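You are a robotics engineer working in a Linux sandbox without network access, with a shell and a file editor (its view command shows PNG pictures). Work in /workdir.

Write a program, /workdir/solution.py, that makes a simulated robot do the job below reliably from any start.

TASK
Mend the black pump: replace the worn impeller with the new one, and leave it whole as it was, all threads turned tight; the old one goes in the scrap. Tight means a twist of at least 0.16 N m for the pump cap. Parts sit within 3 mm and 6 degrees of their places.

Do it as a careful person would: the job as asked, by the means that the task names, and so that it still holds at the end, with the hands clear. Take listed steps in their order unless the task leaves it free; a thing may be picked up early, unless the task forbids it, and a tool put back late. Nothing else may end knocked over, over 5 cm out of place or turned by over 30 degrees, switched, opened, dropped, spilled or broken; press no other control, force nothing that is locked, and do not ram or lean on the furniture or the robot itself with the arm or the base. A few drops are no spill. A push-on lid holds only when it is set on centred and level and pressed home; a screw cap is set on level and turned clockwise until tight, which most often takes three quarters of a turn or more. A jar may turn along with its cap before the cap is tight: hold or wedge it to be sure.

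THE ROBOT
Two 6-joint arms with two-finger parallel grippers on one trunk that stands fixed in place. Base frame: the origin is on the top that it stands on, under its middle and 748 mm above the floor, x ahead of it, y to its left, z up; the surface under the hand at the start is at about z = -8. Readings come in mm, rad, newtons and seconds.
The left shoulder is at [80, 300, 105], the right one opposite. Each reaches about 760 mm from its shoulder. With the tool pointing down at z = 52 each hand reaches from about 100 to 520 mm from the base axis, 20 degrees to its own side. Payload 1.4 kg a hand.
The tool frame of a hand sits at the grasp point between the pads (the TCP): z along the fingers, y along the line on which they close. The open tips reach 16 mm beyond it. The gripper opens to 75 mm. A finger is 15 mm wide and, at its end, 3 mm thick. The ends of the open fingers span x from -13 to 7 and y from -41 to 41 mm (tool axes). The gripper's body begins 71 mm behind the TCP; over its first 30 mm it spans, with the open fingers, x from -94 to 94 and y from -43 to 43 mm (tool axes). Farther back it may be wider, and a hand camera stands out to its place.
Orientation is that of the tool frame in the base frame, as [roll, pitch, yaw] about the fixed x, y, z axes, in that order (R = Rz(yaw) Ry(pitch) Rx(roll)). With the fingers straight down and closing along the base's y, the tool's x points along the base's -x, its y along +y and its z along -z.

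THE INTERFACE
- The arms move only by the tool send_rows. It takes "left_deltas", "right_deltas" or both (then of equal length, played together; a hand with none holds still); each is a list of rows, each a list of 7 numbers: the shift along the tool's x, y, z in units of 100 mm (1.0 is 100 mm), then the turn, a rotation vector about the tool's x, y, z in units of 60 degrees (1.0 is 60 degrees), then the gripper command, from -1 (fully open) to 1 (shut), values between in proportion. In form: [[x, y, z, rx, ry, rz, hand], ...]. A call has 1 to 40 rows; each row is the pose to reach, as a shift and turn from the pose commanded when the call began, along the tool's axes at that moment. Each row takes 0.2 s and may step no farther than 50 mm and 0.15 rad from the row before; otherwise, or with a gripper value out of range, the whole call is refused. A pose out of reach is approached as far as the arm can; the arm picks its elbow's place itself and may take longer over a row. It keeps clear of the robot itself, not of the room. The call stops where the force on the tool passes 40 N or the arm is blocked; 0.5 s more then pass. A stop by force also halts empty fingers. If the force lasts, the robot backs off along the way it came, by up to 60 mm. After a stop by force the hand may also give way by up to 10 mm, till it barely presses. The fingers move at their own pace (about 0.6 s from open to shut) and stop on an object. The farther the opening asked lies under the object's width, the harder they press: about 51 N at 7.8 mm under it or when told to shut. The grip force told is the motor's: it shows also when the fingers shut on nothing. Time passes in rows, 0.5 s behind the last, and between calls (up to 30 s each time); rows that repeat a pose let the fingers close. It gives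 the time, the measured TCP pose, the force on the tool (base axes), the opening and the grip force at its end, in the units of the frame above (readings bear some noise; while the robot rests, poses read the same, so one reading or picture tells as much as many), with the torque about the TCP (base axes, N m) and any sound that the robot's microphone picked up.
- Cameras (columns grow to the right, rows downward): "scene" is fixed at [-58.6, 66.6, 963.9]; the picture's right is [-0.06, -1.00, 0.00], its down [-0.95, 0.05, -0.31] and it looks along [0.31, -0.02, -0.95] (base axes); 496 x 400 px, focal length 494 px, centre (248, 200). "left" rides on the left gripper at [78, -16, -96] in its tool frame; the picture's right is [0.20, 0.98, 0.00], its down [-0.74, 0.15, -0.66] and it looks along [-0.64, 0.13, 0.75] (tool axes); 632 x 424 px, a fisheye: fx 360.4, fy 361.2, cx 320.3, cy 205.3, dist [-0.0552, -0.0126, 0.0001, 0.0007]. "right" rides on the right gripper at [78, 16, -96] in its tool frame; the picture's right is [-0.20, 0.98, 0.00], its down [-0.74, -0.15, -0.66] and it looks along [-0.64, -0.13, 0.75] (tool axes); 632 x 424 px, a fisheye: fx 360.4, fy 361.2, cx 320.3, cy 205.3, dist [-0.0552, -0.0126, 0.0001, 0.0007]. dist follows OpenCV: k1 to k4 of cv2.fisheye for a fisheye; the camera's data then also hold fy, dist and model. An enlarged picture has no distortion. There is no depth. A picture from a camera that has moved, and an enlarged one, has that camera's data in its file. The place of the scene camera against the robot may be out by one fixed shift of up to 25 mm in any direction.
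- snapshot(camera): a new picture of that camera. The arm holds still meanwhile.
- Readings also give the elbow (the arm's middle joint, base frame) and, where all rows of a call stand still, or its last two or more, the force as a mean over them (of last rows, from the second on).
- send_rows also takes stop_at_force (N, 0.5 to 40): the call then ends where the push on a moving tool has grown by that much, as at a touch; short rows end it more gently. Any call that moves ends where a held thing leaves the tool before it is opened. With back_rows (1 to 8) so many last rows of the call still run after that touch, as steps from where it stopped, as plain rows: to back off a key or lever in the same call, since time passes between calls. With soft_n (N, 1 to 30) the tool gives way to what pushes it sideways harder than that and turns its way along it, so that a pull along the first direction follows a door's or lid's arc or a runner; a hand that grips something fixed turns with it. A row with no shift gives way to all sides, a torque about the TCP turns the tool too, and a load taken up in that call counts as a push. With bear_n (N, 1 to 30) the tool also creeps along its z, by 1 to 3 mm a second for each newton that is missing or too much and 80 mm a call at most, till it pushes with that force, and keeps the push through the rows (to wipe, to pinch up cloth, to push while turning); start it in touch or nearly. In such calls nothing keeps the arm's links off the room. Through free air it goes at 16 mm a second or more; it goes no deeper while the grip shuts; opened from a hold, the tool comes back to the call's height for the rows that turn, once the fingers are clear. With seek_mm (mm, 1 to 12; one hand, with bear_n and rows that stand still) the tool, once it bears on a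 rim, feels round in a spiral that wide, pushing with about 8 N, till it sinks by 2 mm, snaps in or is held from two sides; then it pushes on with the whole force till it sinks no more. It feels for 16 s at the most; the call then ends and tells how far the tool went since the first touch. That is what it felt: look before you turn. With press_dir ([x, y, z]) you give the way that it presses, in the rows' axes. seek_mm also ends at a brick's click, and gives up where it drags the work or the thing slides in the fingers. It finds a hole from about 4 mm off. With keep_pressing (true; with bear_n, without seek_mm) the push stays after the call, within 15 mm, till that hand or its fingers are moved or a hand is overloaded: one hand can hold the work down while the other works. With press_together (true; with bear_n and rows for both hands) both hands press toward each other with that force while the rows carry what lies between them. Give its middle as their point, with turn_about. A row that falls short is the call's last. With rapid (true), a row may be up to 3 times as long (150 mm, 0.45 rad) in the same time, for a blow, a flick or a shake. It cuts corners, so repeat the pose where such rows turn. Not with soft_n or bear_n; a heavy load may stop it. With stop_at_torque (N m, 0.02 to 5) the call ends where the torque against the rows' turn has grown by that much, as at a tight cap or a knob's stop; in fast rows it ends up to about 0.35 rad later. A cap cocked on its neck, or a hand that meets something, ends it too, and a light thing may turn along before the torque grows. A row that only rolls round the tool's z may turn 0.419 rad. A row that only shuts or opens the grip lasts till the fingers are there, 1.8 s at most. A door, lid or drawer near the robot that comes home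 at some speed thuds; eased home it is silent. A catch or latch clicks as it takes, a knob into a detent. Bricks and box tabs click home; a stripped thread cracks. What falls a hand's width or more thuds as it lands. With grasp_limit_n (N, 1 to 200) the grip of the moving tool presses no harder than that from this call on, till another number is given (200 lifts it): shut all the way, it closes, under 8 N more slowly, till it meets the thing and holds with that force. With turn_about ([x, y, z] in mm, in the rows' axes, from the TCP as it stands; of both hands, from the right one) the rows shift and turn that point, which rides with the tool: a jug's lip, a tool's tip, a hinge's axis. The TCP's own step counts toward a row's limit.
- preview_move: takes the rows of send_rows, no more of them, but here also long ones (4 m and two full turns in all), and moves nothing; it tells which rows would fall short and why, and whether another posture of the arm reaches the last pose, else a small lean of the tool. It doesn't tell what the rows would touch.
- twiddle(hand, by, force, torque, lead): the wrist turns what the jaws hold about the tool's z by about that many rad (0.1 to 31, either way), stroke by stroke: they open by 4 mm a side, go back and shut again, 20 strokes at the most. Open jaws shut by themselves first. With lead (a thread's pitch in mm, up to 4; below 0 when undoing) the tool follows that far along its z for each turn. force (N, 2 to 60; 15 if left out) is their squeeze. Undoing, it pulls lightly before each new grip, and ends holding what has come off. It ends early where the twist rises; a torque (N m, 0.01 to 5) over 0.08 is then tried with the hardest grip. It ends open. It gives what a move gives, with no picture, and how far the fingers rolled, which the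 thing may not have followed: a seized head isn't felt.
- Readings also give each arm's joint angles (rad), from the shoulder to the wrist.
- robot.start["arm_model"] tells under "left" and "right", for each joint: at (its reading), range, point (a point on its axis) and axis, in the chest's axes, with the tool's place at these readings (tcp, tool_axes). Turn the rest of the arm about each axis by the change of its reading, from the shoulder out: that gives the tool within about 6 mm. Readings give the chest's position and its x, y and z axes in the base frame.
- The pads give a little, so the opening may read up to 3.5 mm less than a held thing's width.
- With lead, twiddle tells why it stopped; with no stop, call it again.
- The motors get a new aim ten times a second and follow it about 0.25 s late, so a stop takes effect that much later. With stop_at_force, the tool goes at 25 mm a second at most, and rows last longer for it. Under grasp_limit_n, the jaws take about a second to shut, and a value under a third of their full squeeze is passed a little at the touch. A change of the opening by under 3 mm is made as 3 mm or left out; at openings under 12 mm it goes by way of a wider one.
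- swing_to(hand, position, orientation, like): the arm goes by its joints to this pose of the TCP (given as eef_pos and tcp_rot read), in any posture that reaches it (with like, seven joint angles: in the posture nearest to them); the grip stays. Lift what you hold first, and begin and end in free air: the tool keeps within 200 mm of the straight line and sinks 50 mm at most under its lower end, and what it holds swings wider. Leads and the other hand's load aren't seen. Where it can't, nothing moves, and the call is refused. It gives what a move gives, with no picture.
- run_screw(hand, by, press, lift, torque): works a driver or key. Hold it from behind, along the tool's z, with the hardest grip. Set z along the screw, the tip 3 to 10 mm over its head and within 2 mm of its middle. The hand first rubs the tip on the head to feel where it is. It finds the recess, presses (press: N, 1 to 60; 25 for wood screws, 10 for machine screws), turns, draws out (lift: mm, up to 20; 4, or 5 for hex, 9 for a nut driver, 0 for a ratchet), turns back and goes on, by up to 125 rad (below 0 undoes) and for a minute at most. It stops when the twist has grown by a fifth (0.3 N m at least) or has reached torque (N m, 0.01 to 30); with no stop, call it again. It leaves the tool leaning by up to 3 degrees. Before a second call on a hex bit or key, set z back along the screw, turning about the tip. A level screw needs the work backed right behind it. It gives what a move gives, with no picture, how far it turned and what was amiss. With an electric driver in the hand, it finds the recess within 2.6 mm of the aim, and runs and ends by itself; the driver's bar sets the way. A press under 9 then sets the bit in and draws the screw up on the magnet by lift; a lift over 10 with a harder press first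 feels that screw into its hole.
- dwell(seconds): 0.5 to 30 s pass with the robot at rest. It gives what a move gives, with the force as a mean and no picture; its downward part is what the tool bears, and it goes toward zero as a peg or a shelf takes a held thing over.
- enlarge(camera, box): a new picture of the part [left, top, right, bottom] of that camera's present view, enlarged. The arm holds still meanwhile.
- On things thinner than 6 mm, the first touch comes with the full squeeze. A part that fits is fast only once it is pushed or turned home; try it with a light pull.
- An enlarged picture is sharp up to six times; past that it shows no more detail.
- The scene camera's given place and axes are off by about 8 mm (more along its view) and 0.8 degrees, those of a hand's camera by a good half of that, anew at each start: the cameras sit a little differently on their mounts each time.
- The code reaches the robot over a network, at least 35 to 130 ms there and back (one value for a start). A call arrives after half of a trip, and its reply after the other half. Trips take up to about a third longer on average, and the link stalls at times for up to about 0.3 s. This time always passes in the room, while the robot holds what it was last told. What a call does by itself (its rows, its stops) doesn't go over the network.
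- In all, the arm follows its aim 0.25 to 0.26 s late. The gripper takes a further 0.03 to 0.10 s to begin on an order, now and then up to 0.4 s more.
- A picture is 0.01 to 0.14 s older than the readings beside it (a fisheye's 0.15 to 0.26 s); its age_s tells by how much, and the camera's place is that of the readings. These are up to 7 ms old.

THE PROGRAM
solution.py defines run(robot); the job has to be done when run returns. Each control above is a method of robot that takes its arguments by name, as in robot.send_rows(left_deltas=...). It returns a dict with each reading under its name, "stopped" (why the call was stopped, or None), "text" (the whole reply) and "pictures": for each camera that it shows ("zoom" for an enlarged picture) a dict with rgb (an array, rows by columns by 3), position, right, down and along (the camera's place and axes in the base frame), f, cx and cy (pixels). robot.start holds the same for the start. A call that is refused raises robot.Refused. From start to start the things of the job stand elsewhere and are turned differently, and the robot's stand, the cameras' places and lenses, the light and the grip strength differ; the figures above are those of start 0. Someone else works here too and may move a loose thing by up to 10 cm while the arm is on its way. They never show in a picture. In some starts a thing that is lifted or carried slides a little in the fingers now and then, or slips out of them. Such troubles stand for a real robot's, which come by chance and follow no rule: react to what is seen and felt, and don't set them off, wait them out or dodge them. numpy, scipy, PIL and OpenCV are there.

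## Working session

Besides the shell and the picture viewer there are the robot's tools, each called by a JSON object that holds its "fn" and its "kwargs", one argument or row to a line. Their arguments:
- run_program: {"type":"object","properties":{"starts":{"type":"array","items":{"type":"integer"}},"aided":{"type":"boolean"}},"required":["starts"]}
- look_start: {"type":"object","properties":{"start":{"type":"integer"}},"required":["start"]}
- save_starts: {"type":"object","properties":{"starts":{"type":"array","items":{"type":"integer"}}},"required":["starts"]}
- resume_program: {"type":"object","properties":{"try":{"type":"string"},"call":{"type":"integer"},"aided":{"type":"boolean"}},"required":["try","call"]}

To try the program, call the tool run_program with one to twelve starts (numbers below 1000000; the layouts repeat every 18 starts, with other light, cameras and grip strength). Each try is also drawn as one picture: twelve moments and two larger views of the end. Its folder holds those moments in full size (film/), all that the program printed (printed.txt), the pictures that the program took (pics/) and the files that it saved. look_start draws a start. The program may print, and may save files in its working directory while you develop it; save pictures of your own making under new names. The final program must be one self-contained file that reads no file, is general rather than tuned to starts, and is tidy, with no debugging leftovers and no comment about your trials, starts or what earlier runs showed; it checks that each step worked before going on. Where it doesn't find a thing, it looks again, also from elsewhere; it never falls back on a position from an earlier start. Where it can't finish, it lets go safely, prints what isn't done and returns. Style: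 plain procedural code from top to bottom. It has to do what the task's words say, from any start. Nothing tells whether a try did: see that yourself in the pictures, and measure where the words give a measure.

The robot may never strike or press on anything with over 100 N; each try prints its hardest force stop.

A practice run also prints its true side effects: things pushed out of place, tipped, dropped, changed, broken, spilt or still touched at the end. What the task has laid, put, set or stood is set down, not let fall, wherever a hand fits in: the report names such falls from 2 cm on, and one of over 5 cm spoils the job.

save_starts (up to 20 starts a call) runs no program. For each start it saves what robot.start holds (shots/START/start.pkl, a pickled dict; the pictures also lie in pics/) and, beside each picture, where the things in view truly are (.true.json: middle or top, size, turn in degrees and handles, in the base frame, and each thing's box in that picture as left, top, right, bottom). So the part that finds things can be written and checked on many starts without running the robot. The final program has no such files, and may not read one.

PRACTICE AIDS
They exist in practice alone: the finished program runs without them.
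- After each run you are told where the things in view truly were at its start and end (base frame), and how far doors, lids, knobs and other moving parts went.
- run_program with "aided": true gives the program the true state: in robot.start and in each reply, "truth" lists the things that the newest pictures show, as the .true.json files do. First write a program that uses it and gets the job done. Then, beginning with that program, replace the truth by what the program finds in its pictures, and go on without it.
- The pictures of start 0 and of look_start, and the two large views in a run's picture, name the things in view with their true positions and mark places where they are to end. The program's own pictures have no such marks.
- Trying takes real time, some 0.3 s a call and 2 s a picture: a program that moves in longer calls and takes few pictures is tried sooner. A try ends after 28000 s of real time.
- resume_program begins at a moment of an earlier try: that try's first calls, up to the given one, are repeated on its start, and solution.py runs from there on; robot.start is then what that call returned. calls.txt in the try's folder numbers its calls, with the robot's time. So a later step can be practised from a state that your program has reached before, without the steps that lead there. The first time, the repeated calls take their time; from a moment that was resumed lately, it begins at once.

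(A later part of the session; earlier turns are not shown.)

{"fn": "run_program", "kwargs": {
  "starts": [72,73,74,75,76,77,78,79,80,81,82,83],
  "aided": true
}}

```text
start 72: the program ran to its end; ended at 757 s after 680 calls; force stops 0; side effects: none; picture: runs/056_start72/film.png
truly, at the start (base frame, mm): new impeller middle [253.0, -163.0, 4.0], turned 133.0 degrees; pump cap middle [287.0, 86.0, 86.0], turned -56.0 degrees; scrap tray top [191.0, 251.0, -4.0], turned -117.0 degrees; scrap middle [191.0, 251.0, 5.0], turned -117.0 degrees; leaflet middle [571.0, 74.0, 125.0], turned -102.0 degrees
truly, at the end (base frame, mm): pump cap middle [287.0, 86.0, 86.0], turned -96.0 degrees; worn impeller middle [192.0, 252.0, 8.0], turned -58.0 degrees; scrap tray top [191.0, 251.0, -4.0], turned -117.0 degrees; scrap middle [191.0, 251.0, 5.0], turned -117.0 degrees; leaflet middle [571.0, 74.0, 125.0], turned -102.0 degrees
373#286 OOR row 3 (row 3: the arm would meet the robot's body; short by 3.0 mm and 0.017 rad | The pump is mended. [989s cpu 85, 3 pecks, 75 pics]

start 73: the program ran to its end; ended at 892 s after 804 calls; force stops 0; side effects: none; picture: runs/056_start73/film.png
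truly, at the start (base frame, mm): new impeller middle [366.0, -184.0, 11.0], turned -179.0 degrees; pump cap middle [285.0, 82.0, 94.0], turned 67.0 degrees; scrap tray top [316.0, 327.0, 3.0], turned -80.0 degrees; scrap middle [316.0, 327.0, 12.0], turned -80.0 degrees; leaflet middle [543.0, 134.0, 132.0], turned -88.0 degrees
truly, at the end (base frame, mm): new impeller middle [285.0, 82.0, 57.0], turned 84.0 degrees; coin strainer middle [286.0, 83.0, 80.0], turned -97.0 degrees; pump cap middle [285.0, 82.0, 93.0], turned -97.0 degrees; worn impeller middle [314.0, 330.0, 15.0], turned -44.0 degrees; scrap tray top [316.0, 327.0, 3.0], turned -80.0 degrees; scrap middle [316.0, 327.0, 12.0], turned -80.0 degrees; leaflet middle [544.0, 134.0, 132.0], turned -88.0 degrees
433#345 MOVED new impeller [366.0, -184.0, 11.0] [401.0, -108.0, 11.0] 0 | Setback: the new impeller is not where it was | The pump is mended. [1099s cpu 110, 3 pecks, 95 pics]

start 74: the program ran to its end; ended at 739 s after 675 calls; force stops 0; side effects: none; picture: runs/056_start74/film.png
truly, at the start (base frame, mm): new impeller middle [234.0, -67.0, 12.0], turned 45.0 degrees; pump cap middle [298.0, -185.0, 95.0], turned 134.0 degrees; scrap tray top [112.0, -120.0, 4.0], turned -26.0 degrees; leaflet middle [583.0, -73.0, 133.0], turned -52.0 degrees; scrap middle [112.0, -120.0, 12.0], turned -26.0 degrees
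truly, at the end (base frame, mm): pump cap middle [298.0, -185.0, 93.0], turned 15.0 degrees; worn impeller middle [111.0, -125.0, 16.0], turned 0.0 degrees; scrap tray top [112.0, -120.0, 4.0], turned -26.0 degrees; scrap middle [112.0, -120.0, 12.0], turned -26.0 degrees; leaflet middle [583.0, -73.0, 133.0], turned -52.0 degrees
The pump is mended. [964s cpu 79, 4 pecks, 74 pics]

start 75: the program ran to its end; ended at 790 s after 682 calls; force stops 0; side effects: none; picture: runs/056_start75/film.png
truly, at the start (base frame, mm): new impeller middle [511.0, -306.0, 3.0], turned 14.0 degrees; pump cap middle [402.0, -195.0, 84.0], turned -40.0 degrees; scrap tray top [232.0, -121.0, -5.0], turned -22.0 degrees; scrap middle [232.0, -121.0, 3.0], turned -22.0 degrees; leaflet middle [476.0, -28.0, 124.0], turned -44.0 degrees
truly, at the end (base frame, mm): pump cap middle [402.0, -195.0, 84.0], turned -35.0 degrees; worn impeller middle [234.0, -119.0, 7.0], turned -15.0 degrees; scrap tray top [232.0, -121.0, -5.0], turned -22.0 degrees; scrap middle [232.0, -121.0, 3.0], turned -22.0 degrees; leaflet middle [476.0, -28.0, 124.0], turned -44.0 degrees
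Setback: row 1 steps farther than a row can; nothing moved | Setback: row 1 steps farther than a row can; nothing moved | Setback: row 1 steps farther than a row can; nothing moved | Setback: row 1 steps farther than a row can; nothing moved | Setback: row 1 steps farther than a row can; nothing moved | Setback: row 1 steps farther than a row can; nothing moved | Setback: row 1 steps farther than a row can; nothing m [989s cpu 80, 3 pecks, 71 pics]

start 76: the program ran to its end; ended at 793 s after 709 calls; force stops 0; side effects: none; picture: runs/056_start76/film.png
truly, at the start (base frame, mm): new impeller middle [236.0, -372.0, 3.0], turned -105.0 degrees; pump cap middle [343.0, -224.0, 85.0], turned 94.0 degrees; scrap tray top [266.0, 51.0, -5.0], turned -69.0 degrees; scrap middle [266.0, 51.0, 3.0], turned -69.0 degrees; leaflet middle [613.0, -97.0, 123.0], turned -53.0 degrees
truly, at the end (base frame, mm): pump cap middle [343.0, -224.0, 84.0], turned -50.0 degrees; worn impeller middle [266.0, 51.0, 7.0], turned 1.0 degrees; scrap tray top [266.0, 51.0, -5.0], turned -69.0 degrees; scrap middle [266.0, 51.0, 3.0], turned -69.0 degrees; enamel mug middle [48.0, 680.0, 31.0], turned -10.0 degrees; leaflet middle [613.0, -97.0, 123.0], turned -53.0 degrees
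The pump is mended. [1049s cpu 102, 3 pecks, 89 pics]

start 77: the program ran to its end; ended at 743 s after 664 calls; force stops 0; side effects: none; picture: runs/056_start77/film.png
truly, at the start (base frame, mm): new impeller middle [494.0, -201.0, 5.0], turned -81.0 degrees; pump cap middle [351.0, -176.0, 86.0], turned -46.0 degrees; scrap tray top [125.0, -84.0, -3.0], turned -29.0 degrees; leaflet middle [579.0, -8.0, 125.0], turned -50.0 degrees; scrap middle [125.0, -84.0, 5.0], turned -29.0 degrees
truly, at the end (base frame, mm): pump cap middle [351.0, -176.0, 86.0], turned 134.0 degrees; worn impeller middle [125.0, -82.0, 9.0], turned 1.0 degrees; scrap tray top [125.0, -83.0, -3.0], turned -29.0 degrees; scrap middle [125.0, -83.0, 5.0], turned -29.0 degrees
The pump is mended. [986s cpu 80, 3 pecks, 77 pics]

start 78: the program ran to its end; ended at 856 s after 709 calls; force stops 1, the hardest at 42 N; side effects: none; picture: runs/056_start78/film.png
truly, at the start (base frame, mm): new impeller middle [349.0, -457.0, 11.0], turned 100.0 degrees; pump cap middle [246.0, -289.0, 93.0], turned -88.0 degrees; scrap tray top [121.0, -136.0, 3.0], turned -94.0 degrees; leaflet middle [525.0, -250.0, 132.0], turned -91.0 degrees; scrap middle [121.0, -136.0, 12.0], turned -94.0 degrees; enamel mug middle [574.0, 603.0, 39.0], turned -48.0 degrees
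truly, at the end (base frame, mm): pump cap middle [246.0, -289.0, 93.0], turned -92.0 degrees; worn impeller middle [121.0, -132.0, 15.0], turned -29.0 degrees; scrap tray top [121.0, -136.0, 3.0], turned -94.0 degrees; scrap middle [121.0, -136.0, 12.0], turned -94.0 degrees; leaflet middle [525.0, -250.0, 132.0], turned -91.0 degrees
Setback: row 1 steps farther than a row can; nothing moved | Setback: row 1 steps farther than a row can; nothing moved | Setback: row 1 steps farther than a row can; nothing moved | Setback: row 1 steps farther than a row can; nothing moved | Setback: row 1 steps farther than a row can; nothing moved | Setback: row 1 steps farther than a row can; nothing moved | Setback: row 1 steps farther than a row can; nothing m [1075s cpu 105, 3 pecks, 81 pics]

start 79: the program ran to its end; ended at 814 s after 705 calls; force stops 0; side effects: none; picture: runs/056_start79/film.png
truly, at the start (base frame, mm): new impeller middle [447.0, -431.0, 3.0], turned -68.0 degrees; pump cap middle [311.0, -203.0, 84.0], turned -46.0 degrees; scrap tray top [196.0, -61.0, -5.0], turned -65.0 degrees; leaflet middle [554.0, -131.0, 123.0], turned -54.0 degrees; scrap middle [196.0, -61.0, 3.0], turned -65.0 degrees
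truly, at the end (base frame, mm): pump cap middle [311.0, -203.0, 84.0], turned 134.0 degrees; worn impeller middle [196.0, -61.0, 7.0], turned 0.0 degrees; scrap tray top [196.0, -61.0, -5.0], turned -65.0 degrees; scrap middle [196.0, -61.0, 3.0], turned -65.0 degrees; leaflet middle [554.0, -131.0, 123.0], turned -54.0 degrees
395#289 MOVED new impeller [447.0, -431.0, 3.0] [368.0, -423.0, 3.0] 0 | Setback: the new impeller is not where it was | The pump is mended. [1086s cpu 105, 3 pecks, 82 pics]

start 80: the program ran to its end; ended at 864 s after 749 calls; force stops 0; side effects: none; picture: runs/056_start80/film.png
truly, at the start (base frame, mm): new impeller middle [242.0, -56.0, 8.0], turned 75.0 degrees; pump cap middle [281.0, 121.0, 89.0], turned -130.0 degrees; scrap tray top [441.0, 334.0, 0.0], turned -156.0 degrees; scrap middle [441.0, 334.0, 8.0], turned -156.0 degrees; leaflet middle [529.0, -59.0, 128.0], turned -120.0 degrees
truly, at the end (base frame, mm): coin strainer middle [281.0, 121.0, 77.0], turned -129.0 degrees; pump cap middle [281.0, 121.0, 89.0], turned 50.0 degrees; worn impeller middle [443.0, 336.0, 12.0], turned -87.0 degrees; scrap tray top [441.0, 334.0, 0.0], turned -156.0 degrees; scrap middle [441.0, 334.0, 8.0], turned -156.0 degrees; leaflet middle [529.0, -59.0, 128.0], turned -120.0 degrees
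310#226 STOP the held thing left the tool | Setback: the cap has left the fingers | The pump is mended. [1089s cpu 110, 3 pecks, 90 pics]

start 81: the program ran to its end; ended at 810 s after 736 calls; force stops 0; side effects: none; picture: runs/056_start81/film.png
truly, at the start (base frame, mm): new impeller middle [188.0, -35.0, 6.0], turned 128.0 degrees; pump cap middle [338.0, 151.0, 88.0], turned -60.0 degrees; scrap tray top [447.0, 389.0, -2.0], turned -108.0 degrees; scrap middle [447.0, 389.0, 7.0], turned -108.0 degrees; leaflet middle [510.0, 4.0, 127.0], turned -129.0 degrees
truly, at the end (base frame, mm): pump cap middle [338.0, 151.0, 88.0], turned -133.0 degrees; worn impeller middle [451.0, 389.0, 10.0], turned -101.0 degrees; scrap tray top [447.0, 389.0, -2.0], turned -108.0 degrees; scrap middle [447.0, 389.0, 7.0], turned -108.0 degrees; leaflet middle [510.0, 4.0, 127.0], turned -129.0 degrees
Setback: the cap has slid in the fingers | Setback: row 1 steps farther than a row can; nothing moved | Setback: row 1 steps farther than a row can; nothing moved | Setback: row 1 steps farther than a row can; nothing moved | Setback: row 1 steps farther than a row can; nothing moved | Setback: row 1 steps farther than a row can; nothing moved | Setback: row 1 steps farther than a row can; nothing moved | Setback: ro [1028s cpu 87, 3 pecks, 81 pics]

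start 82: the program ran to its end; ended at 697 s after 641 calls; force stops 0; side effects: none; picture: runs/056_start82/film.png
truly, at the start (base frame, mm): new impeller middle [226.0, -76.0, 11.0], turned 131.0 degrees; pump cap middle [282.0, 118.0, 93.0], turned 8.0 degrees; scrap tray top [439.0, 244.0, 3.0], turned -161.0 degrees; scrap middle [439.0, 244.0, 11.0], turned -161.0 degrees; leaflet middle [513.0, -60.0, 131.0], turned -148.0 degrees
truly, at the end (base frame, mm): pump cap middle [282.0, 118.0, 92.0], turned -137.0 degrees; worn impeller middle [445.0, 248.0, 15.0], turned -100.0 degrees; scrap tray top [439.0, 244.0, 3.0], turned -161.0 degrees; scrap middle [439.0, 244.0, 11.0], turned -161.0 degrees; leaflet middle [513.0, -60.0, 131.0], turned -148.0 degrees
The pump is mended. [936s cpu 85, 3 pecks, 73 pics]

start 83: the program ran to its end; ended at 722 s after 670 calls; force stops 0; side effects: none; picture: runs/056_start83/film.png
truly, at the start (base frame, mm): new impeller middle [340.0, -76.0, 4.0], turned 152.0 degrees; pump cap middle [313.0, 73.0, 87.0], turned 123.0 degrees; scrap tray top [205.0, 211.0, -4.0], turned -101.0 degrees; scrap middle [205.0, 211.0, 5.0], turned -101.0 degrees; leaflet middle [590.0, -62.0, 125.0], turned -114.0 degrees
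truly, at the end (base frame, mm): pump cap middle [313.0, 73.0, 86.0], turned -105.0 degrees; worn impeller middle [203.0, 213.0, 8.0], turned -87.0 degrees; scrap tray top [205.0, 211.0, -4.0], turned -101.0 degrees; scrap middle [205.0, 211.0, 5.0], turned -101.0 degrees; leaflet middle [590.0, -62.0, 125.0], turned -114.0 degrees
The pump is mended. [912s cpu 78, 3 pecks, 72 pics]
```

```bash
cd /workdir && wc -l src/*.py && ls runs | tail -20
```

```text
   73 src/00_head.py
  228 src/10_arm.py
   56 src/20_camera.py
  107 src/30_shapes.py
  141 src/40_fit.py
   48 src/45_fingers.py
  161 src/50_parts.py
  117 src/55_routes.py
   54 src/60_hand.py
  266 src/65_find.py
  247 src/70_skills.py
  327 src/80_job.py
 1825 total
048_start71
049_start64
050_start64
051_start64
052_start64
053_start64
054_start64
055_start64
056_start72
056_start73
056_start74
056_start75
056_start76
056_start77
056_start78
056_start79
056_start80
056_start81
056_start82
056_start83
```

```bash
cd /workdir && cat src/00_head.py src/10_arm.py
```

```text
"""Replace the worn impeller of the drain pump.

Lengths are in mm, angles in rad. A pose is a pair (position, rotation matrix).
"""
from types import SimpleNamespace

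import cv2
import numpy as np
from scipy.optimize import least_squares
from scipy.spatial.transform import Rotation

UP = np.array([0.0, 0.0, 1.0])


class Setback(Exception):
    """A step did not work; it may be tried again."""


class NotFound(Setback):
    """A search from all places has not shown a thing."""


def unit(v):
    return v / (np.linalg.norm(v, axis=-1, keepdims=True) + 1e-12)


def turn(vector):
    """Rotation matrix of a rotation vector."""
    return cv2.Rodrigues(np.asarray(vector, float))[0]


def turn_vector(matrix):
    return Rotation.from_matrix(matrix).as_rotvec()


def about_z(angle):
    c, s = np.cos(angle), np.sin(angle)
    return np.array([[c, -s, 0], [s, c, 0], [0, 0, 1.0]])


def turn_between(a, b):
    """The shortest rotation that takes direction a to direction b."""
    axis = np.cross(a, b)
    return turn(unit(axis) * np.arctan2(np.linalg.norm(axis), a @ b))


def nearest_rotation(matrix):
    u, _, vt = np.linalg.svd(matrix)
    return u @ vt


def wrap(angle, period=2 * np.pi):
    return (angle + period / 2) % period - period / 2


def heading(rotation):
    """Turn about the vertical of something that stands about upright."""
    level = turn_between(rotation[:, 2], UP) @ rotation
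    return np.arctan2(level[1, 0], level[0, 0])


def compose(a, b):
    return a[0] + a[1] @ b[0], a[1] @ b[1]


def inverse(a):
    return -a[1].T @ a[0], a[1].T


def upright(x, y, z, yaw=0.0):
    return np.array([x, y, z], float), about_z(yaw)


# ---------------------------------------------------------------- arms

JOINTS = [0, 1, 3, 4, 5, 6]
POINTING_DOWN = np.diag([-1.0, 1.0, -1.0])
LIMIT_MARGIN = 0.045
MM_PER_RAD = 45.0


def make_arm(robot, side):
    model = robot.start["arm_model"][side]
    chest = np.array(robot.start["chest position"], float)
    arm = SimpleNamespace(
        robot=robot, side=side, reading=robot.start, opening=75.0,
        zero=np.array(model["at"])[JOINTS], limits=np.array(model["range"])[JOINTS],
        points=np.array(model["point"])[JOINTS] + chest, axes=unit(np.array(model["axis"], float)[JOINTS]),
        tool=(np.array(model["tcp"]) + chest, nearest_rotation(np.array(model["tool_axes"]).T)),
        offsets=np.zeros(6), mount=None, held=None, hold=None)
    arm.base = arm.points[0, :2]
    arm.home = bearing(arm, read_pose(arm)[0])
    arm.aim = joints_of(arm)
    return arm


def reading(arm, name):
    return arm.reading[arm.side + "_" + name]


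def read_pose(arm):
    return np.array(reading(arm, "eef_pos"), float), Rotation.from_euler("xyz", reading(arm, "tcp_rot")).as_matrix()


def forward(arm, q):
    """Tool pose, Jacobian and joint places at joint angles q."""
    rotation, shift, axes, points = np.eye(3), np.zeros(3), [], []
    for axis, point, change in zip(arm.axes, arm.points, q - arm.zero):
        axes.append(rotation @ axis)
        points.append(rotation @ point + shift)
        step = turn(axis * change)
        shift, rotation = shift + rotation @ (point - step @ point), rotation @ step
    pose = compose((shift, rotation), arm.tool)
    axes, points = np.array(axes), np.array(points)
    return pose, np.vstack([np.cross(axes, pose[0] - points).T, axes.T]), points


def solve_joints(arm, pose, q):
    """Joint angles for a tool pose, followed from q; None if the arm is too short."""
    q = np.array(q, float)
    for _ in range(40):
        now, jacobian, _ = forward(arm, q)
        error = np.r_[pose[0] - now[0], turn_vector(pose[1] @ now[1].T)]
        if np.abs(error[:3]).max() < 0.01 and np.abs(error[3:]).max() < 1e-4:
            return q
        step = np.linalg.lstsq(jacobian, error, rcond=None)[0]
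        q += step * min(1.0, 0.4 / np.abs(step).max())
    return None


def joints_of(arm):
    """The true joint angles, as far as the offsets of their readings are known."""
    q = np.array(reading(arm, "joint angles"))[JOINTS]
    solved = solve_joints(arm, read_pose(arm), q)
    return arm.offsets + (q if solved is None else solved)


def tool_pose(arm):
    return forward(arm, joints_of(arm))[0]


def held_pose(arm):
    return compose(tool_pose(arm), arm.hold)


def keep_within_limits(arm, q, margin):
    return np.clip(q, arm.limits[:, 0] + arm.offsets + margin, arm.limits[:, 1] + arm.offsets - margin)


def bearing(arm, position):
    offset = position[:2] - arm.base
    return np.arctan2(offset[1], offset[0])


def posture_for(arm, pose):
    """Elbow-up joint angles for a pose with the fingers about downward; None if out of reach."""
    direction = bearing(arm, pose[0])
    roll = wrap(heading(pose[1] @ POINTING_DOWN) - direction)
    sign = arm.axes[0, 2]
    q = solve_joints(arm, pose, [sign * direction, 0.5, 1.4, 1.2, np.pi / 2, -sign * roll])
    return q if q is not None and np.all(q == keep_within_limits(arm, q, LIMIT_MARGIN)) else None


def rows_for(arm, aims):
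    start, spin, rows = inverse(forward(arm, arm.aim - arm.offsets)[0]), np.zeros(3), []
    for q in aims:
        shift, rotation = compose(start, forward(arm, q - arm.offsets)[0])
        short = turn_vector(rotation)
        spin = min((short, short - 2 * np.pi * unit(short)), key=lambda option: np.linalg.norm(option - spin))
        rows.append([*(shift / 100), *(spin / (np.pi / 3)), 1 - 2 * arm.opening / 75])
    return {arm.side + "_deltas": rows}


def check_fingers(arm):
    thing = arm.held
    if thing and reading(arm, "finger_gap") < max(1.0, thing.grip.width - 6):
        thing.pose, thing.seat, thing.lost = held_pose(arm), None, True
        thing.left_at = thing.pose[0]
        arm.held = None
        raise Setback(f"the {thing.name} has left the fingers")


def send(arm, aims):
    """Plays joint aims as rows and keeps track of the aim that is left standing."""
    arm.reading = arm.robot.send_rows(**rows_for(arm, aims))
    cut_short = bool(arm.reading["stopped"]) or "out of reach" in arm.reading["text"]
    arm.aim = joints_of(arm) if cut_short else np.array(aims[-1])
    check_fingers(arm)
    if arm.reading["stopped"]:
        raise Setback(f"the {arm.side} arm was stopped on its way")
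    return not cut_short


def friction_lag(arm, q):
    """How far each joint trails its aim; the shoulder's friction grows with its load."""
    stretch = np.linalg.norm(forward(arm, q)[2][4, :2] - arm.base)
    return np.array([7.5, 1.5 + 0.052 * stretch, 12.5, 10.0, 10.0, 11.0]) * 1e-3


def follow(arm, path, free=True):
    """Follows a joint path, leading each joint by the lag that its friction causes."""
    before = joints_of(arm)
    lead, last, aims = arm.aim - before, before, [arm.aim]
    for q in path:
        moving, lag = np.abs(q - last) > 1e-3, friction_lag(arm, q)
        lead = np.where(moving, np.sign(q - last) * lag, np.clip(lead, -lag, lag))
        last = np.where(moving, q, last)
        previous, aim = aims[-1], q + lead
        shift, rotation = compose(inverse(forward(arm, previous)[0]), forward(arm, aim)[0])
        parts = int(max(np.linalg.norm(shift) / 42, np.linalg.norm(turn_vector(rotation)) / 0.135)) + 1
        aims += [previous + (aim - previous) * k / parts for k in range(1, parts + 1)]
    for first in range(1, len(aims), 18):
        if not send(arm, aims[first:first + 18]):
            return
    if free:
        after = joints_of(arm)
        slid = (after - before) * np.sign(lead) > 0.006
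        arm.aim = arm.aim - 0.4 * slid * (arm.aim - after - lead)


def follow_poses(arm, poses, free=True):
    path = [joints_of(arm)]
    for pose in poses:
        q = solve_joints(arm, pose, path[-1])
        if q is None:
            raise Setback(f"the {arm.side} arm cannot reach far enough")
        path.append(keep_within_limits(arm, q, 0.02))
    follow(arm, path[1:], free)


def move_straight(arm, pose, step=20.0, free=True):
    start = tool_pose(arm)
    shift, spin = pose[0] - start[0], turn_vector(pose[1] @ start[1].T)
    count = int(max(np.linalg.norm(shift) / step, np.linalg.norm(spin) / 0.09)) + 1
    parts = np.arange(1, count + 1) / count
    follow_poses(arm, [(start[0] + part * shift, turn(part * spin) @ start[1]) for part in parts], free)


def rise(arm, height, step=10.0, free=True, way=UP):
    """Moves straight up by that height, or by as much of it as is in reach."""
    position, axes = tool_pose(arm)
    for part in np.linspace(1, 0.1, 10):
        pose = position + part * height * way, axes
        if solve_joints(arm, pose, joints_of(arm)) is not None:
            move_straight(arm, pose, step, free)
            return


def pose_error(arm, pose):
    """What is missing to a pose: three lengths, and three angles weighted as lengths."""
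    now = tool_pose(arm)
    return np.r_[pose[0] - now[0], MM_PER_RAD * turn_vector(pose[1] @ now[1].T)]


def best_correction(arm, pose):
    """Joint changes toward a pose nearby. A joint that moves lands roughly, so few of them are moved."""
    error = pose_error(arm, pose)
    jacobian = forward(arm, joints_of(arm))[1] * np.repeat([1, MM_PER_RAD], 3)[:, None]
    options = []
    for used in grid_of(*[(0, 1)] * 6)[1:]:
        change = np.linalg.lstsq(jacobian * used, error, rcond=None)[0] * used
        options.append((np.sum((jacobian @ change - error) ** 2) + np.sum((0.0012 * jacobian * used) ** 2), change))
    return min(options, key=lambda option: option[0])[1]


def settle(arm, pose, within=1.0, tries=8):
    """Moves to a pose nearby and corrects until the readings agree with it."""
    if np.linalg.norm(pose_error(arm, pose)) > 6:
        move_straight(arm, pose, 5.0)
    for _ in range(tries):
        if np.linalg.norm(pose_error(arm, pose)) < within:
            break
        before, change = joints_of(arm), best_correction(arm, pose)
        follow(arm, [before + change])
        stuck = (joints_of(arm) - before) * np.sign(change) < 0.4 * np.abs(change)
        arm.aim = arm.aim - 0.002 * stuck * np.sign(change)
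    return np.linalg.norm(pose_error(arm, pose))


def press(arm, force):
    """Pushes straight down, a little at a time, until the arm feels that force (N)."""
    position, axes = forward(arm, arm.aim)[0]
    for depth in np.arange(1, 25) * 2.5:
        q = solve_joints(arm, (position - depth * UP, axes), arm.aim)
        if q is None or reading(arm, "wrist_force")[2] > force:
            return
        send(arm, [q])


def relax(arm):
    """Takes the push, pull or twist off the arm."""
    send(arm, [joints_of(arm)])


def set_opening(arm, opening):
    """Opens or shuts the fingers and returns the gap that they come to."""
    arm.opening, arm.held = opening, None
    send(arm, [arm.aim] * 2)
    return reading(arm, "finger_gap")
```

```bash
cd /workdir && cat src/80_job.py
```

```text
# ---------------------------------------------------------------- work at the pump

STROKE_END = 1.6
TIGHT = 0.7
# Where to aim (x, y, yaw) at each try to bring a part into its seat.
AIMS = [(0, 0, 0), (0, 0, 0), (0.8, 0, 0.03), (-0.4, 0.7, -0.03), (-0.4, -0.7, 0), (0, 0, 0),
        (-1.3, 0, 0.05), (0.7, -1.1, -0.05), (0.7, 1.1, 0), (0, 0, 0)]


def in_pump(cell, arm):
    """Pose of the held thing in the pump's frame."""
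    return compose(inverse(cell.pump.pose), held_pose(arm))


def height_in_pump(cell, arm):
    return in_pump(cell, arm)[0][2]


def tool_for(cell, arm, x, y, height, yaw):
    """The tool pose that puts the held thing there in the pump's frame."""
    return compose(compose(cell.pump.pose, upright(x, y, height, yaw)), inverse(arm.hold))


def survey_pump(cell, arm):
    """Looks at the pump from three sides, which also shows by how much the arm's joints read wrong."""
    pump, sightings = cell.pump, []
    for roll in (0, 1.2, -1.2):
        travel(cell, arm, hand_pose(arm, pump.pose[0] + (150 if sightings else 160) * UP, roll))
        view = look(arm, PUMP_BOX)
        spread, turns = ((12, 6), steps(0.08, 0.08)) if sightings else ((45, 16), steps(0.24, 0.08))
        pose, share = locate(view, pump.shape, pump.pose, spread, turns)
        pose, share = locate(view, pump.shape, pose, (5, 5))
        if share < 0.48:
            pump.lost = True
            raise Setback("the pump is not where it seemed to be")
        sightings.append((joints_of(arm) - arm.offsets, compose(inverse(tool_pose(arm)), pose)))
        pump.pose = calibrate_joints(arm, sightings)
    cell.table = pump.pose[0][2]
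    cap, _ = locate(view, cell.cap.shape, compose(pose, upright(0, 0, CAP_SEAT)), (1, 1), np.arange(0, np.pi, 0.06), 0.005)
    set_seat(cell, cell.cap, upright(0, 0, CAP_SEAT, heading(pose[1].T @ cap[1])))
    set_seat(cell, cell.strainer, upright(0, 0, STRAINER_SEAT))
    set_seat(cell, cell.worn, upright(0, 0, IMPELLER_SEAT))


def sight_cap(cell, arm):
    """Measures how high and how turned the cap sits on the pump."""
    cap, view = cell.cap, sight_pump(cell, arm)
    pose, share = locate(view, cap.shape, cap.pose, (1, 4), steps(0.36, 0.06), 0.005)
    if share < 0.45:
        cap.lost = True
        raise Setback("the cap is not on the pump as it was")
    position, axes = compose(inverse(cell.pump.pose), pose)
    set_seat(cell, cap, upright(0, 0, position[2], heading(axes)))


def grip_cap(cell, arm, way):
    """Grips the cap on the pump so that the wrist has room to turn it that way (1 undoes, -1 tightens)."""
    cap, direction = cell.cap, bearing(arm, cell.pump.pose[0])
    yaw = direction - 0.25 * way + wrap(heading(cap.pose[1]) - direction + 0.25 * way, np.pi)
    set_opening(arm, cap.top.opening)
    travel(cell, arm, grip_pose(cap, yaw, short=24))
    settle(arm, grip_pose(cap, yaw, short=24), 2, 3)
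    sight_cap(cell, arm)
    yaw += wrap(heading(cap.pose[1]) - yaw, np.pi)
    settle(arm, grip_pose(cap, yaw), 1.5, 3)
    close_on(arm, cap)


def stroke(cell, arm, way, push):
    """Tool poses that turn the held cap along its thread as far as the wrist goes."""
    position, axes = in_pump(cell, arm)
    roll = wrap(heading(tool_pose(arm)[1] @ POINTING_DOWN) - bearing(arm, cell.pump.pose[0]))
    angles = way * np.arange(0.1, STROKE_END - way * roll + 0.1, 0.1)
    return [tool_for(cell, arm, 0, 0, position[2] + angle * THREAD_LEAD - push, heading(axes) + angle) for angle in angles]


def release_cap(cell, arm):
    position, axes = in_pump(cell, arm)
    let_go(arm, 25)
    set_seat(cell, cell.cap, upright(0, 0, position[2], heading(axes)))


def comes_off(arm):
    before = tool_pose(arm)[0][2]
    rise(arm, 12, 4, free=False)
    return tool_pose(arm)[0][2] - before > 4.5


def unscrew_cap(cell, arm):
    for _ in range(12):
        grip_cap(cell, arm, 1)
        follow_poses(arm, stroke(cell, arm, 1, 0), free=False)
        if comes_off(arm):
            lift_clear(cell, arm)
            return
        release_cap(cell, arm)
    raise Setback("the cap does not come off")


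def turn_tight(cell, arm):
    """One clockwise stroke in small steps; tells whether the twist rose to that of a tight cap."""
    for pose in stroke(cell, arm, -1, 4):
        follow_poses(arm, [pose], free=False)
        if reading(arm, "wrist_torque")[2] > TIGHT:
            return True
    return False


def tighten_cap(cell, arm):
    cap = cell.cap
    for _ in range(10):
        if arm.held is not cap:
            grip_cap(cell, arm, -1)
        tight = turn_tight(cell, arm)
        release_cap(cell, arm)
        if tight:
            sight_cap(cell, arm)
            if cap.seat[0][2] < CAP_SEAT + 2:
                return
            break
    unscrew_cap(cell, arm)
    raise Setback("the cap has not run down its thread")


def line_up(cell, arm, height, aim=(0, 0, 0), within=0.8):
    """Brings the held thing over the pump's axis by sight and turns it to fit."""
    yaw = heading(in_pump(cell, arm)[1])
    if arm.held.period:
        yaw += aim[2] - wrap(yaw, arm.held.period)
    for _ in range(3):
        sight_pump(cell, arm)
        pose = tool_for(cell, arm, aim[0], aim[1], height, yaw)
        if np.linalg.norm(pose_error(arm, pose)) < 1.3 * within:
            break
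        settle(arm, pose, within)


def hover_over_pump(cell, arm):
    """Brings the held thing over the pump, turned as it belongs there."""
    thing = arm.held
    yaws = np.arange(0, 6, thing.period or np.pi / 2)
    options = [(0.5 * bool(yaw), tool_for(cell, arm, 0, 0, RIM + 6, yaw)) for yaw in yaws]
    choice = easiest(cell, arm, options, cell.table, [t for t in cell.things if t.seat or t is cell.pump])
    if choice is None:
        raise Setback(f"the hand cannot bring the {thing.name} to the pump")
    travel(cell, arm, (choice[0][0] + 12 * UP, choice[0][1]))
    check_hold(arm)
    if not held_squarely(arm):
        raise Setback(f"the {thing.name} has slid in the fingers")
    line_up(cell, arm, RIM + 8, within=1.5)


def wiggle(cell, arm, height, radius):
    """Circles and twists the held thing under a light push."""
    yaw = heading(in_pump(cell, arm)[1])
    yaw -= wrap(yaw, cell.new.period)
    angles = np.arange(1, 17) * np.pi / 4
    follow_poses(arm, [tool_for(cell, arm, radius * np.cos(a), radius * np.sin(a), height, yaw + 0.04 * radius * np.sin(1.5 * a))
                       for a in angles], free=False)


def lower_into_pump(cell, arm, edge):
    """Lowers the held thing until it has sunk past the edge, at that height, on which it may catch."""
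    hover_over_pump(cell, arm)
    for height in np.arange(RIM - 6, edge + 6, -10):
        rise(arm, height - height_in_pump(cell, arm), 1.5)
        line_up(cell, arm, height, within=1.3)
    rise(arm, edge + 3.5 - height_in_pump(cell, arm), 1.5)
    for count, aim in enumerate(AIMS):
        line_up(cell, arm, edge + 3.5, aim)
        rise(arm, edge - 5 - height_in_pump(cell, arm), 1.5, free=False)
        press(arm, 9)
        if height_in_pump(cell, arm) > edge - 2 and arm.held is cell.new and count:
            wiggle(cell, arm, edge - 4.5, 1.2 + 0.15 * count)
            press(arm, 9)
        if height_in_pump(cell, arm) < edge - 2:
            return
        relax(arm)
        rise(arm, 4, 2)
    raise Setback(f"the {arm.held.name} does not go into its seat")


def check_seated(cell, arm, thing, seat):
    """Looks whether a part that was let go in the pump lies level at the height of its seat."""
    set_seat(cell, thing, upright(0, 0, seat, heading(cell.pump.pose[1].T @ thing.pose[1])))
    view = sight_pump(cell, arm)
    others = [(cell.pump.shape, cell.pump.pose)]
    pose, share = locate(view, thing.shape, thing.pose, (1, 8), steps(min(0.08, thing.period), 0.08), 0.03, others)
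    found = compose(inverse(cell.pump.pose), pose)
    if share < 0.3 or abs(found[0][2] - seat) > 2.5 or found[1][2, 2] < np.cos(0.09):
        set_seat(cell, thing, found)
        thing.lost = share < 0.3
        raise Setback(f"the {thing.name} does not lie in its seat")


# ---------------------------------------------------------------- the job

def look_around(cell):
    for arm in cell.arms:
        if arm.mount is None:
            calibrate_camera(cell, arm)
    if cell.pump.lost or not cell.cap.seat:
        cell.pump.pose, cell.pump.lost = None, True
        find(cell, cell.pump)
        cell.worker, cell.helper = sorted(cell.arms, key=lambda arm: np.linalg.norm(cell.pump.pose[0][:2] - arm.base))
        park(cell, cell.helper)
        survey_pump(cell, cell.worker)
    find(cell, cell.leaflet, cell.tray, cell.new)
    cell.landmarks = [thing.pose[0] for thing in (cell.pump, cell.tray, cell.new)]


def take_off(cell, thing):
    """Takes a part out of the pump and stands it on the table."""
    find(cell, thing)
    if thing is cell.cap and on_thread(thing):
        unscrew_cap(cell, cell.worker)
    fetch(cell, thing, squarely=False)
    put_aside(cell, cell.worker)


def in_tray(cell):
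    points = points_of(cell.worn.shape, compose(inverse(cell.tray.pose), cell.worn.pose))
    return np.all(np.abs(points[:, :2]) < (64, 49)) and points[:, 2].min() < 20


def scrap_worn_impeller(cell):
    arm, tray = cell.worker, cell.tray
    find(cell, tray, cell.worn)
    if not arm.held and in_tray(cell):
        return
    fetch(cell, cell.worn, squarely=False)
    travel(cell, arm, hand_pose(arm, tray.pose[0] + 110 * UP))
    sight(cell, arm, tray, (30, 1))
    places = sorted(grid_of((0, -18, 18), (0, -7, 7), [4.0]), key=np.linalg.norm)
    spots = [tray.pose[0] + tray.pose[1] @ place for place in places]
    set_down(cell, arm, choose_landing(cell, arm, spots, ignore=[tray]))
    sight(cell, arm, cell.worn, (10, 8))
    sight(cell, arm, tray, (6, 1))
    if not in_tray(cell):
        raise Setback("the worn impeller does not lie in the tray")


def fit_new_impeller(cell):
    arm = cell.worker
    fetch(cell, cell.new, squarely=True)
    lower_into_pump(cell, arm, SHAFT_TOP)
    press(arm, 22)
    if height_in_pump(cell, arm) > IMPELLER_SEAT + 0.5:
        press(arm, 31)
    let_go(arm, 45)
    check_seated(cell, arm, cell.new, IMPELLER_SEAT)


def fit_strainer(cell):
    arm = cell.worker
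    fetch(cell, cell.strainer, squarely=True)
    lower_into_pump(cell, arm, RIM - 0.5)
    press(arm, 12)
    let_go(arm, 30)
    check_seated(cell, arm, cell.strainer, STRAINER_SEAT)


def fit_cap(cell):
    arm, cap = cell.worker, cell.cap
    find(cell, cap)
    if not on_thread(cap):
        fetch(cell, cap, squarely=True)
        lower_into_pump(cell, arm, RIM + 0.7)
        relax(arm)
        set_seat(cell, cap, in_pump(cell, arm))
    tighten_cap(cell, arm)


def withdraw(cell):
    for arm in cell.arms:
        park(cell, arm)


def back_off(cell):
    """After a setback, frees each hand from what it touches."""
    for arm in cell.arms:
        relax(arm)
        if arm.held and arm.held.seat:
            release_cap(cell, arm)
        top = RIM + 20 + (arm.held.top.level + 10 if arm.held else 50)
        if tool_pose(arm)[0][2] < cell.table + top - 10:
            rise(arm, min(60, cell.table + top - tool_pose(arm)[0][2]), 4)


def persist(cell, step, *things):
    """Does a step, trying again after setbacks; tells whether it got done."""
    setbacks = 0
    while setbacks < 10:
        try:
            if setbacks:
                back_off(cell)
            step(cell, *things)
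            return True
        except (Setback, cell.robot.Refused) as setback:
            print("Setback:", setback)
            setbacks += 5 if isinstance(setback, NotFound) else 1
    return False


def give_up(cell):
    for arm in cell.arms:
        if arm.held:
            put_aside(cell, arm)
    withdraw(cell)


def run(robot):
    cell = make_cell(robot)
    plan = [("find the pump and its parts", look_around),
            ("take the cap off", take_off, cell.cap),
            ("take the strainer out", take_off, cell.strainer),
            ("put the worn impeller in the scrap", scrap_worn_impeller),
            ("fit the new impeller", fit_new_impeller),
            ("put the strainer back", fit_strainer),
            ("screw the cap on tight", fit_cap),
            ("draw the hands clear", withdraw)]
    for number, (_, *step) in enumerate(plan):
        if not persist(cell, *step):
            persist(cell, give_up)
            print("Not done:", "; ".join(words for words, *_ in plan[number:]))
            return
    print("The pump is mended.")
```

```bash
cd /workdir && for s in 75 78 81; do echo == $s; tail -n 32 runs/056_start$s/dev.txt | cut -c1-170; tail -n 5 runs/056_start$s/printed.txt | cut -c1-200; done
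```

```text
== 75
532#422 take right cap T[322, -380, 12]y-23t0
555#443 hold cap [ 0.3 -0.1  0.8][-0.1  0.   0. ] T[322, -381, 42]y-23t0
562#449 hold cap [-0.1  0.1 -0.3][ 0.  -0.2  0.3] T[403, -196, 116]y-40t1
581#469  press 9 [ 2.1  1.5 76.5] 9.6 T[402, -195, 90]y-40t0
591#479 let go cap [ 389.1 -195.1   69.9] T[402, -195, 90]y-75t0
638#525 let go cap [ 388.1 -192.9   68.9] T[402, -195, 89]y102t0
683#570 let go cap [ 388.3 -193.3   67.4] T[402, -195, 87]y-73t0
730#616 let go cap [ 388.2 -194.3   64.9] T[402, -195, 86]y104t0
769#655  tight 1.41 T[402, -195, 84]y-41t0
Setback: row 1 steps farther than a row can; nothing moved
769#656 BACK OFF pic 70
Setback: row 1 steps farther than a row can; nothing moved
770#658 BACK OFF pic 70
Setback: row 1 steps farther than a row can; nothing moved
771#660 BACK OFF pic 70
Setback: row 1 steps farther than a row can; nothing moved
772#662 BACK OFF pic 70
Setback: row 1 steps farther than a row can; nothing moved
773#664 BACK OFF pic 70
Setback: row 1 steps farther than a row can; nothing moved
774#666 BACK OFF pic 70
Setback: row 1 steps farther than a row can; nothing moved
775#668 BACK OFF pic 70
Setback: row 1 steps farther than a row can; nothing moved
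776#670 BACK OFF pic 70
Setback: row 1 steps farther than a row can; nothing moved
777#672 BACK OFF pic 70
Setback: row 1 steps farther than a row can; nothing moved
782#677 STOP the held thing left the tool
Setback: the cap has left the fingers
782#677 BACK OFF pic 70
Not done: screw the cap on tight; draw the hands clear
Setback: row 1 steps farther than a row can; nothing moved | Setback: row 1 steps farther than a row can; nothing moved | Setback: row 1 steps farther than a row can; nothing moved | Setback: row 1 st
== 78
611#473 hold cap [-1.2  0.1 -0.1][-0.   0.2 -0.8] T[308, -78, 50]y-144t0
619#479 hold cap [-0.2 -0.   0.2][-0.1  0.   0.1] T[244, -289, 120]y-88t1
634#495  press 9 [-0.6  1.3 78.3] 10.4 T[246, -290, 100]y-88t2
665#531 let go cap [ 262.2 -291.9   75.7] T[246, -289, 97]y90t0
714#576 let go cap [ 262.3 -291.8   74.2] T[246, -289, 96]y-93t0
763#621 let go cap [ 262.4 -291.3   72.6] T[246, -289, 94]y85t0
811#666 let go cap [ 262.3 -292.4   70.9] T[246, -289, 93]y-90t0
832#679  tight 1.39 T[246, -289, 93]y-92t0
Setback: row 1 steps farther than a row can; nothing moved
832#680 BACK OFF pic 80
Setback: row 1 steps farther than a row can; nothing moved
834#682 BACK OFF pic 80
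Setback: row 1 steps farther than a row can; nothing moved
834#684 BACK OFF pic 80
Setback: row 1 steps farther than a row can; nothing moved
835#686 BACK OFF pic 80
Setback: row 1 steps farther than a row can; nothing moved
836#688 BACK OFF pic 80
Setback: row 1 steps farther than a row can; nothing moved
837#690 BACK OFF pic 80
Setback: row 1 steps farther than a row can; nothing moved
838#692 BACK OFF pic 80
Setback: row 1 steps farther than a row can; nothing moved
839#694 BACK OFF pic 80
Setback: row 1 steps farther than a row can; nothing moved
840#696 BACK OFF pic 80
Setback: row 1 steps farther than a row can; nothing moved
845#701 STOP the force on the tool passed its limit at 42 N (the readings
Setback: the right arm was stopped on its way
845#701 BACK OFF pic 80
850#706 let go cap [ 265.9 -302.3   80.7] T[246, -289, 93]y-92t0
Not done: screw the cap on tight; draw the hands clear
Setback: row 1 steps farther than a row can; nothing moved | Setback: row 1 steps farther than a row can; nothing moved | Setback: row 1 steps farther than a row can; nothing moved | Setback: row 1 st
== 81
553#469 BACK OFF pic 68
571#482 let go cap [268.6 400.1  -2.8] T[259, 400, 16]y-158t0
571#483 take left cap T[259, 400, 16]y-158t0
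592#508 hold cap [0.4 0.2 0.2][ 0.3 -0.  -0.2] T[259, 399, 45]y-158t0
599#514 hold cap [-0.1  0.2 -0.3][-0. -0.  0.] T[337, 152, 114]y-134t1
615#531  press 9 [-1.2  0.9 77.3] 9.6 T[338, 151, 94]y-134t0
643#564 let go cap [348.  152.9  73.9] T[338, 151, 92]y61t0
689#612 let go cap [347.  151.1  72.6] T[338, 151, 91]y-122t0
734#658 let go cap [348.2 153.4  71.1] T[338, 151, 89]y61t0
778#703 let go cap [347.7 152.5  69.5] T[338, 151, 88]y-121t0
797#719  tight 1.41 T[338, 151, 88]y-135t0
Setback: row 1 steps farther than a row can; nothing moved
797#720 BACK OFF pic 80
Setback: row 1 steps farther than a row can; nothing moved
797#721 BACK OFF pic 80
Setback: row 1 steps farther than a row can; nothing moved
797#722 BACK OFF pic 80
Setback: row 1 steps farther than a row can; nothing moved
797#723 BACK OFF pic 80
Setback: row 1 steps farther than a row can; nothing moved
797#724 BACK OFF pic 80
Setback: row 1 steps farther than a row can; nothing moved
797#725 BACK OFF pic 80
Setback: row 1 steps farther than a row can; nothing moved
797#726 BACK OFF pic 80
Setback: row 1 steps farther than a row can; nothing moved
797#727 BACK OFF pic 80
Setback: row 1 steps farther than a row can; nothing moved
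802#731 STOP the held thing left the tool
Setback: the cap has left the fingers
802#731 BACK OFF pic 80
Not done: screw the cap on tight; draw the hands clear
Setback: the cap has slid in the fingers | Setback: row 1 steps farther than a row can; nothing moved | Setback: row 1 steps farther than a row can; nothing moved | Setback: row 1 steps farther than a
```

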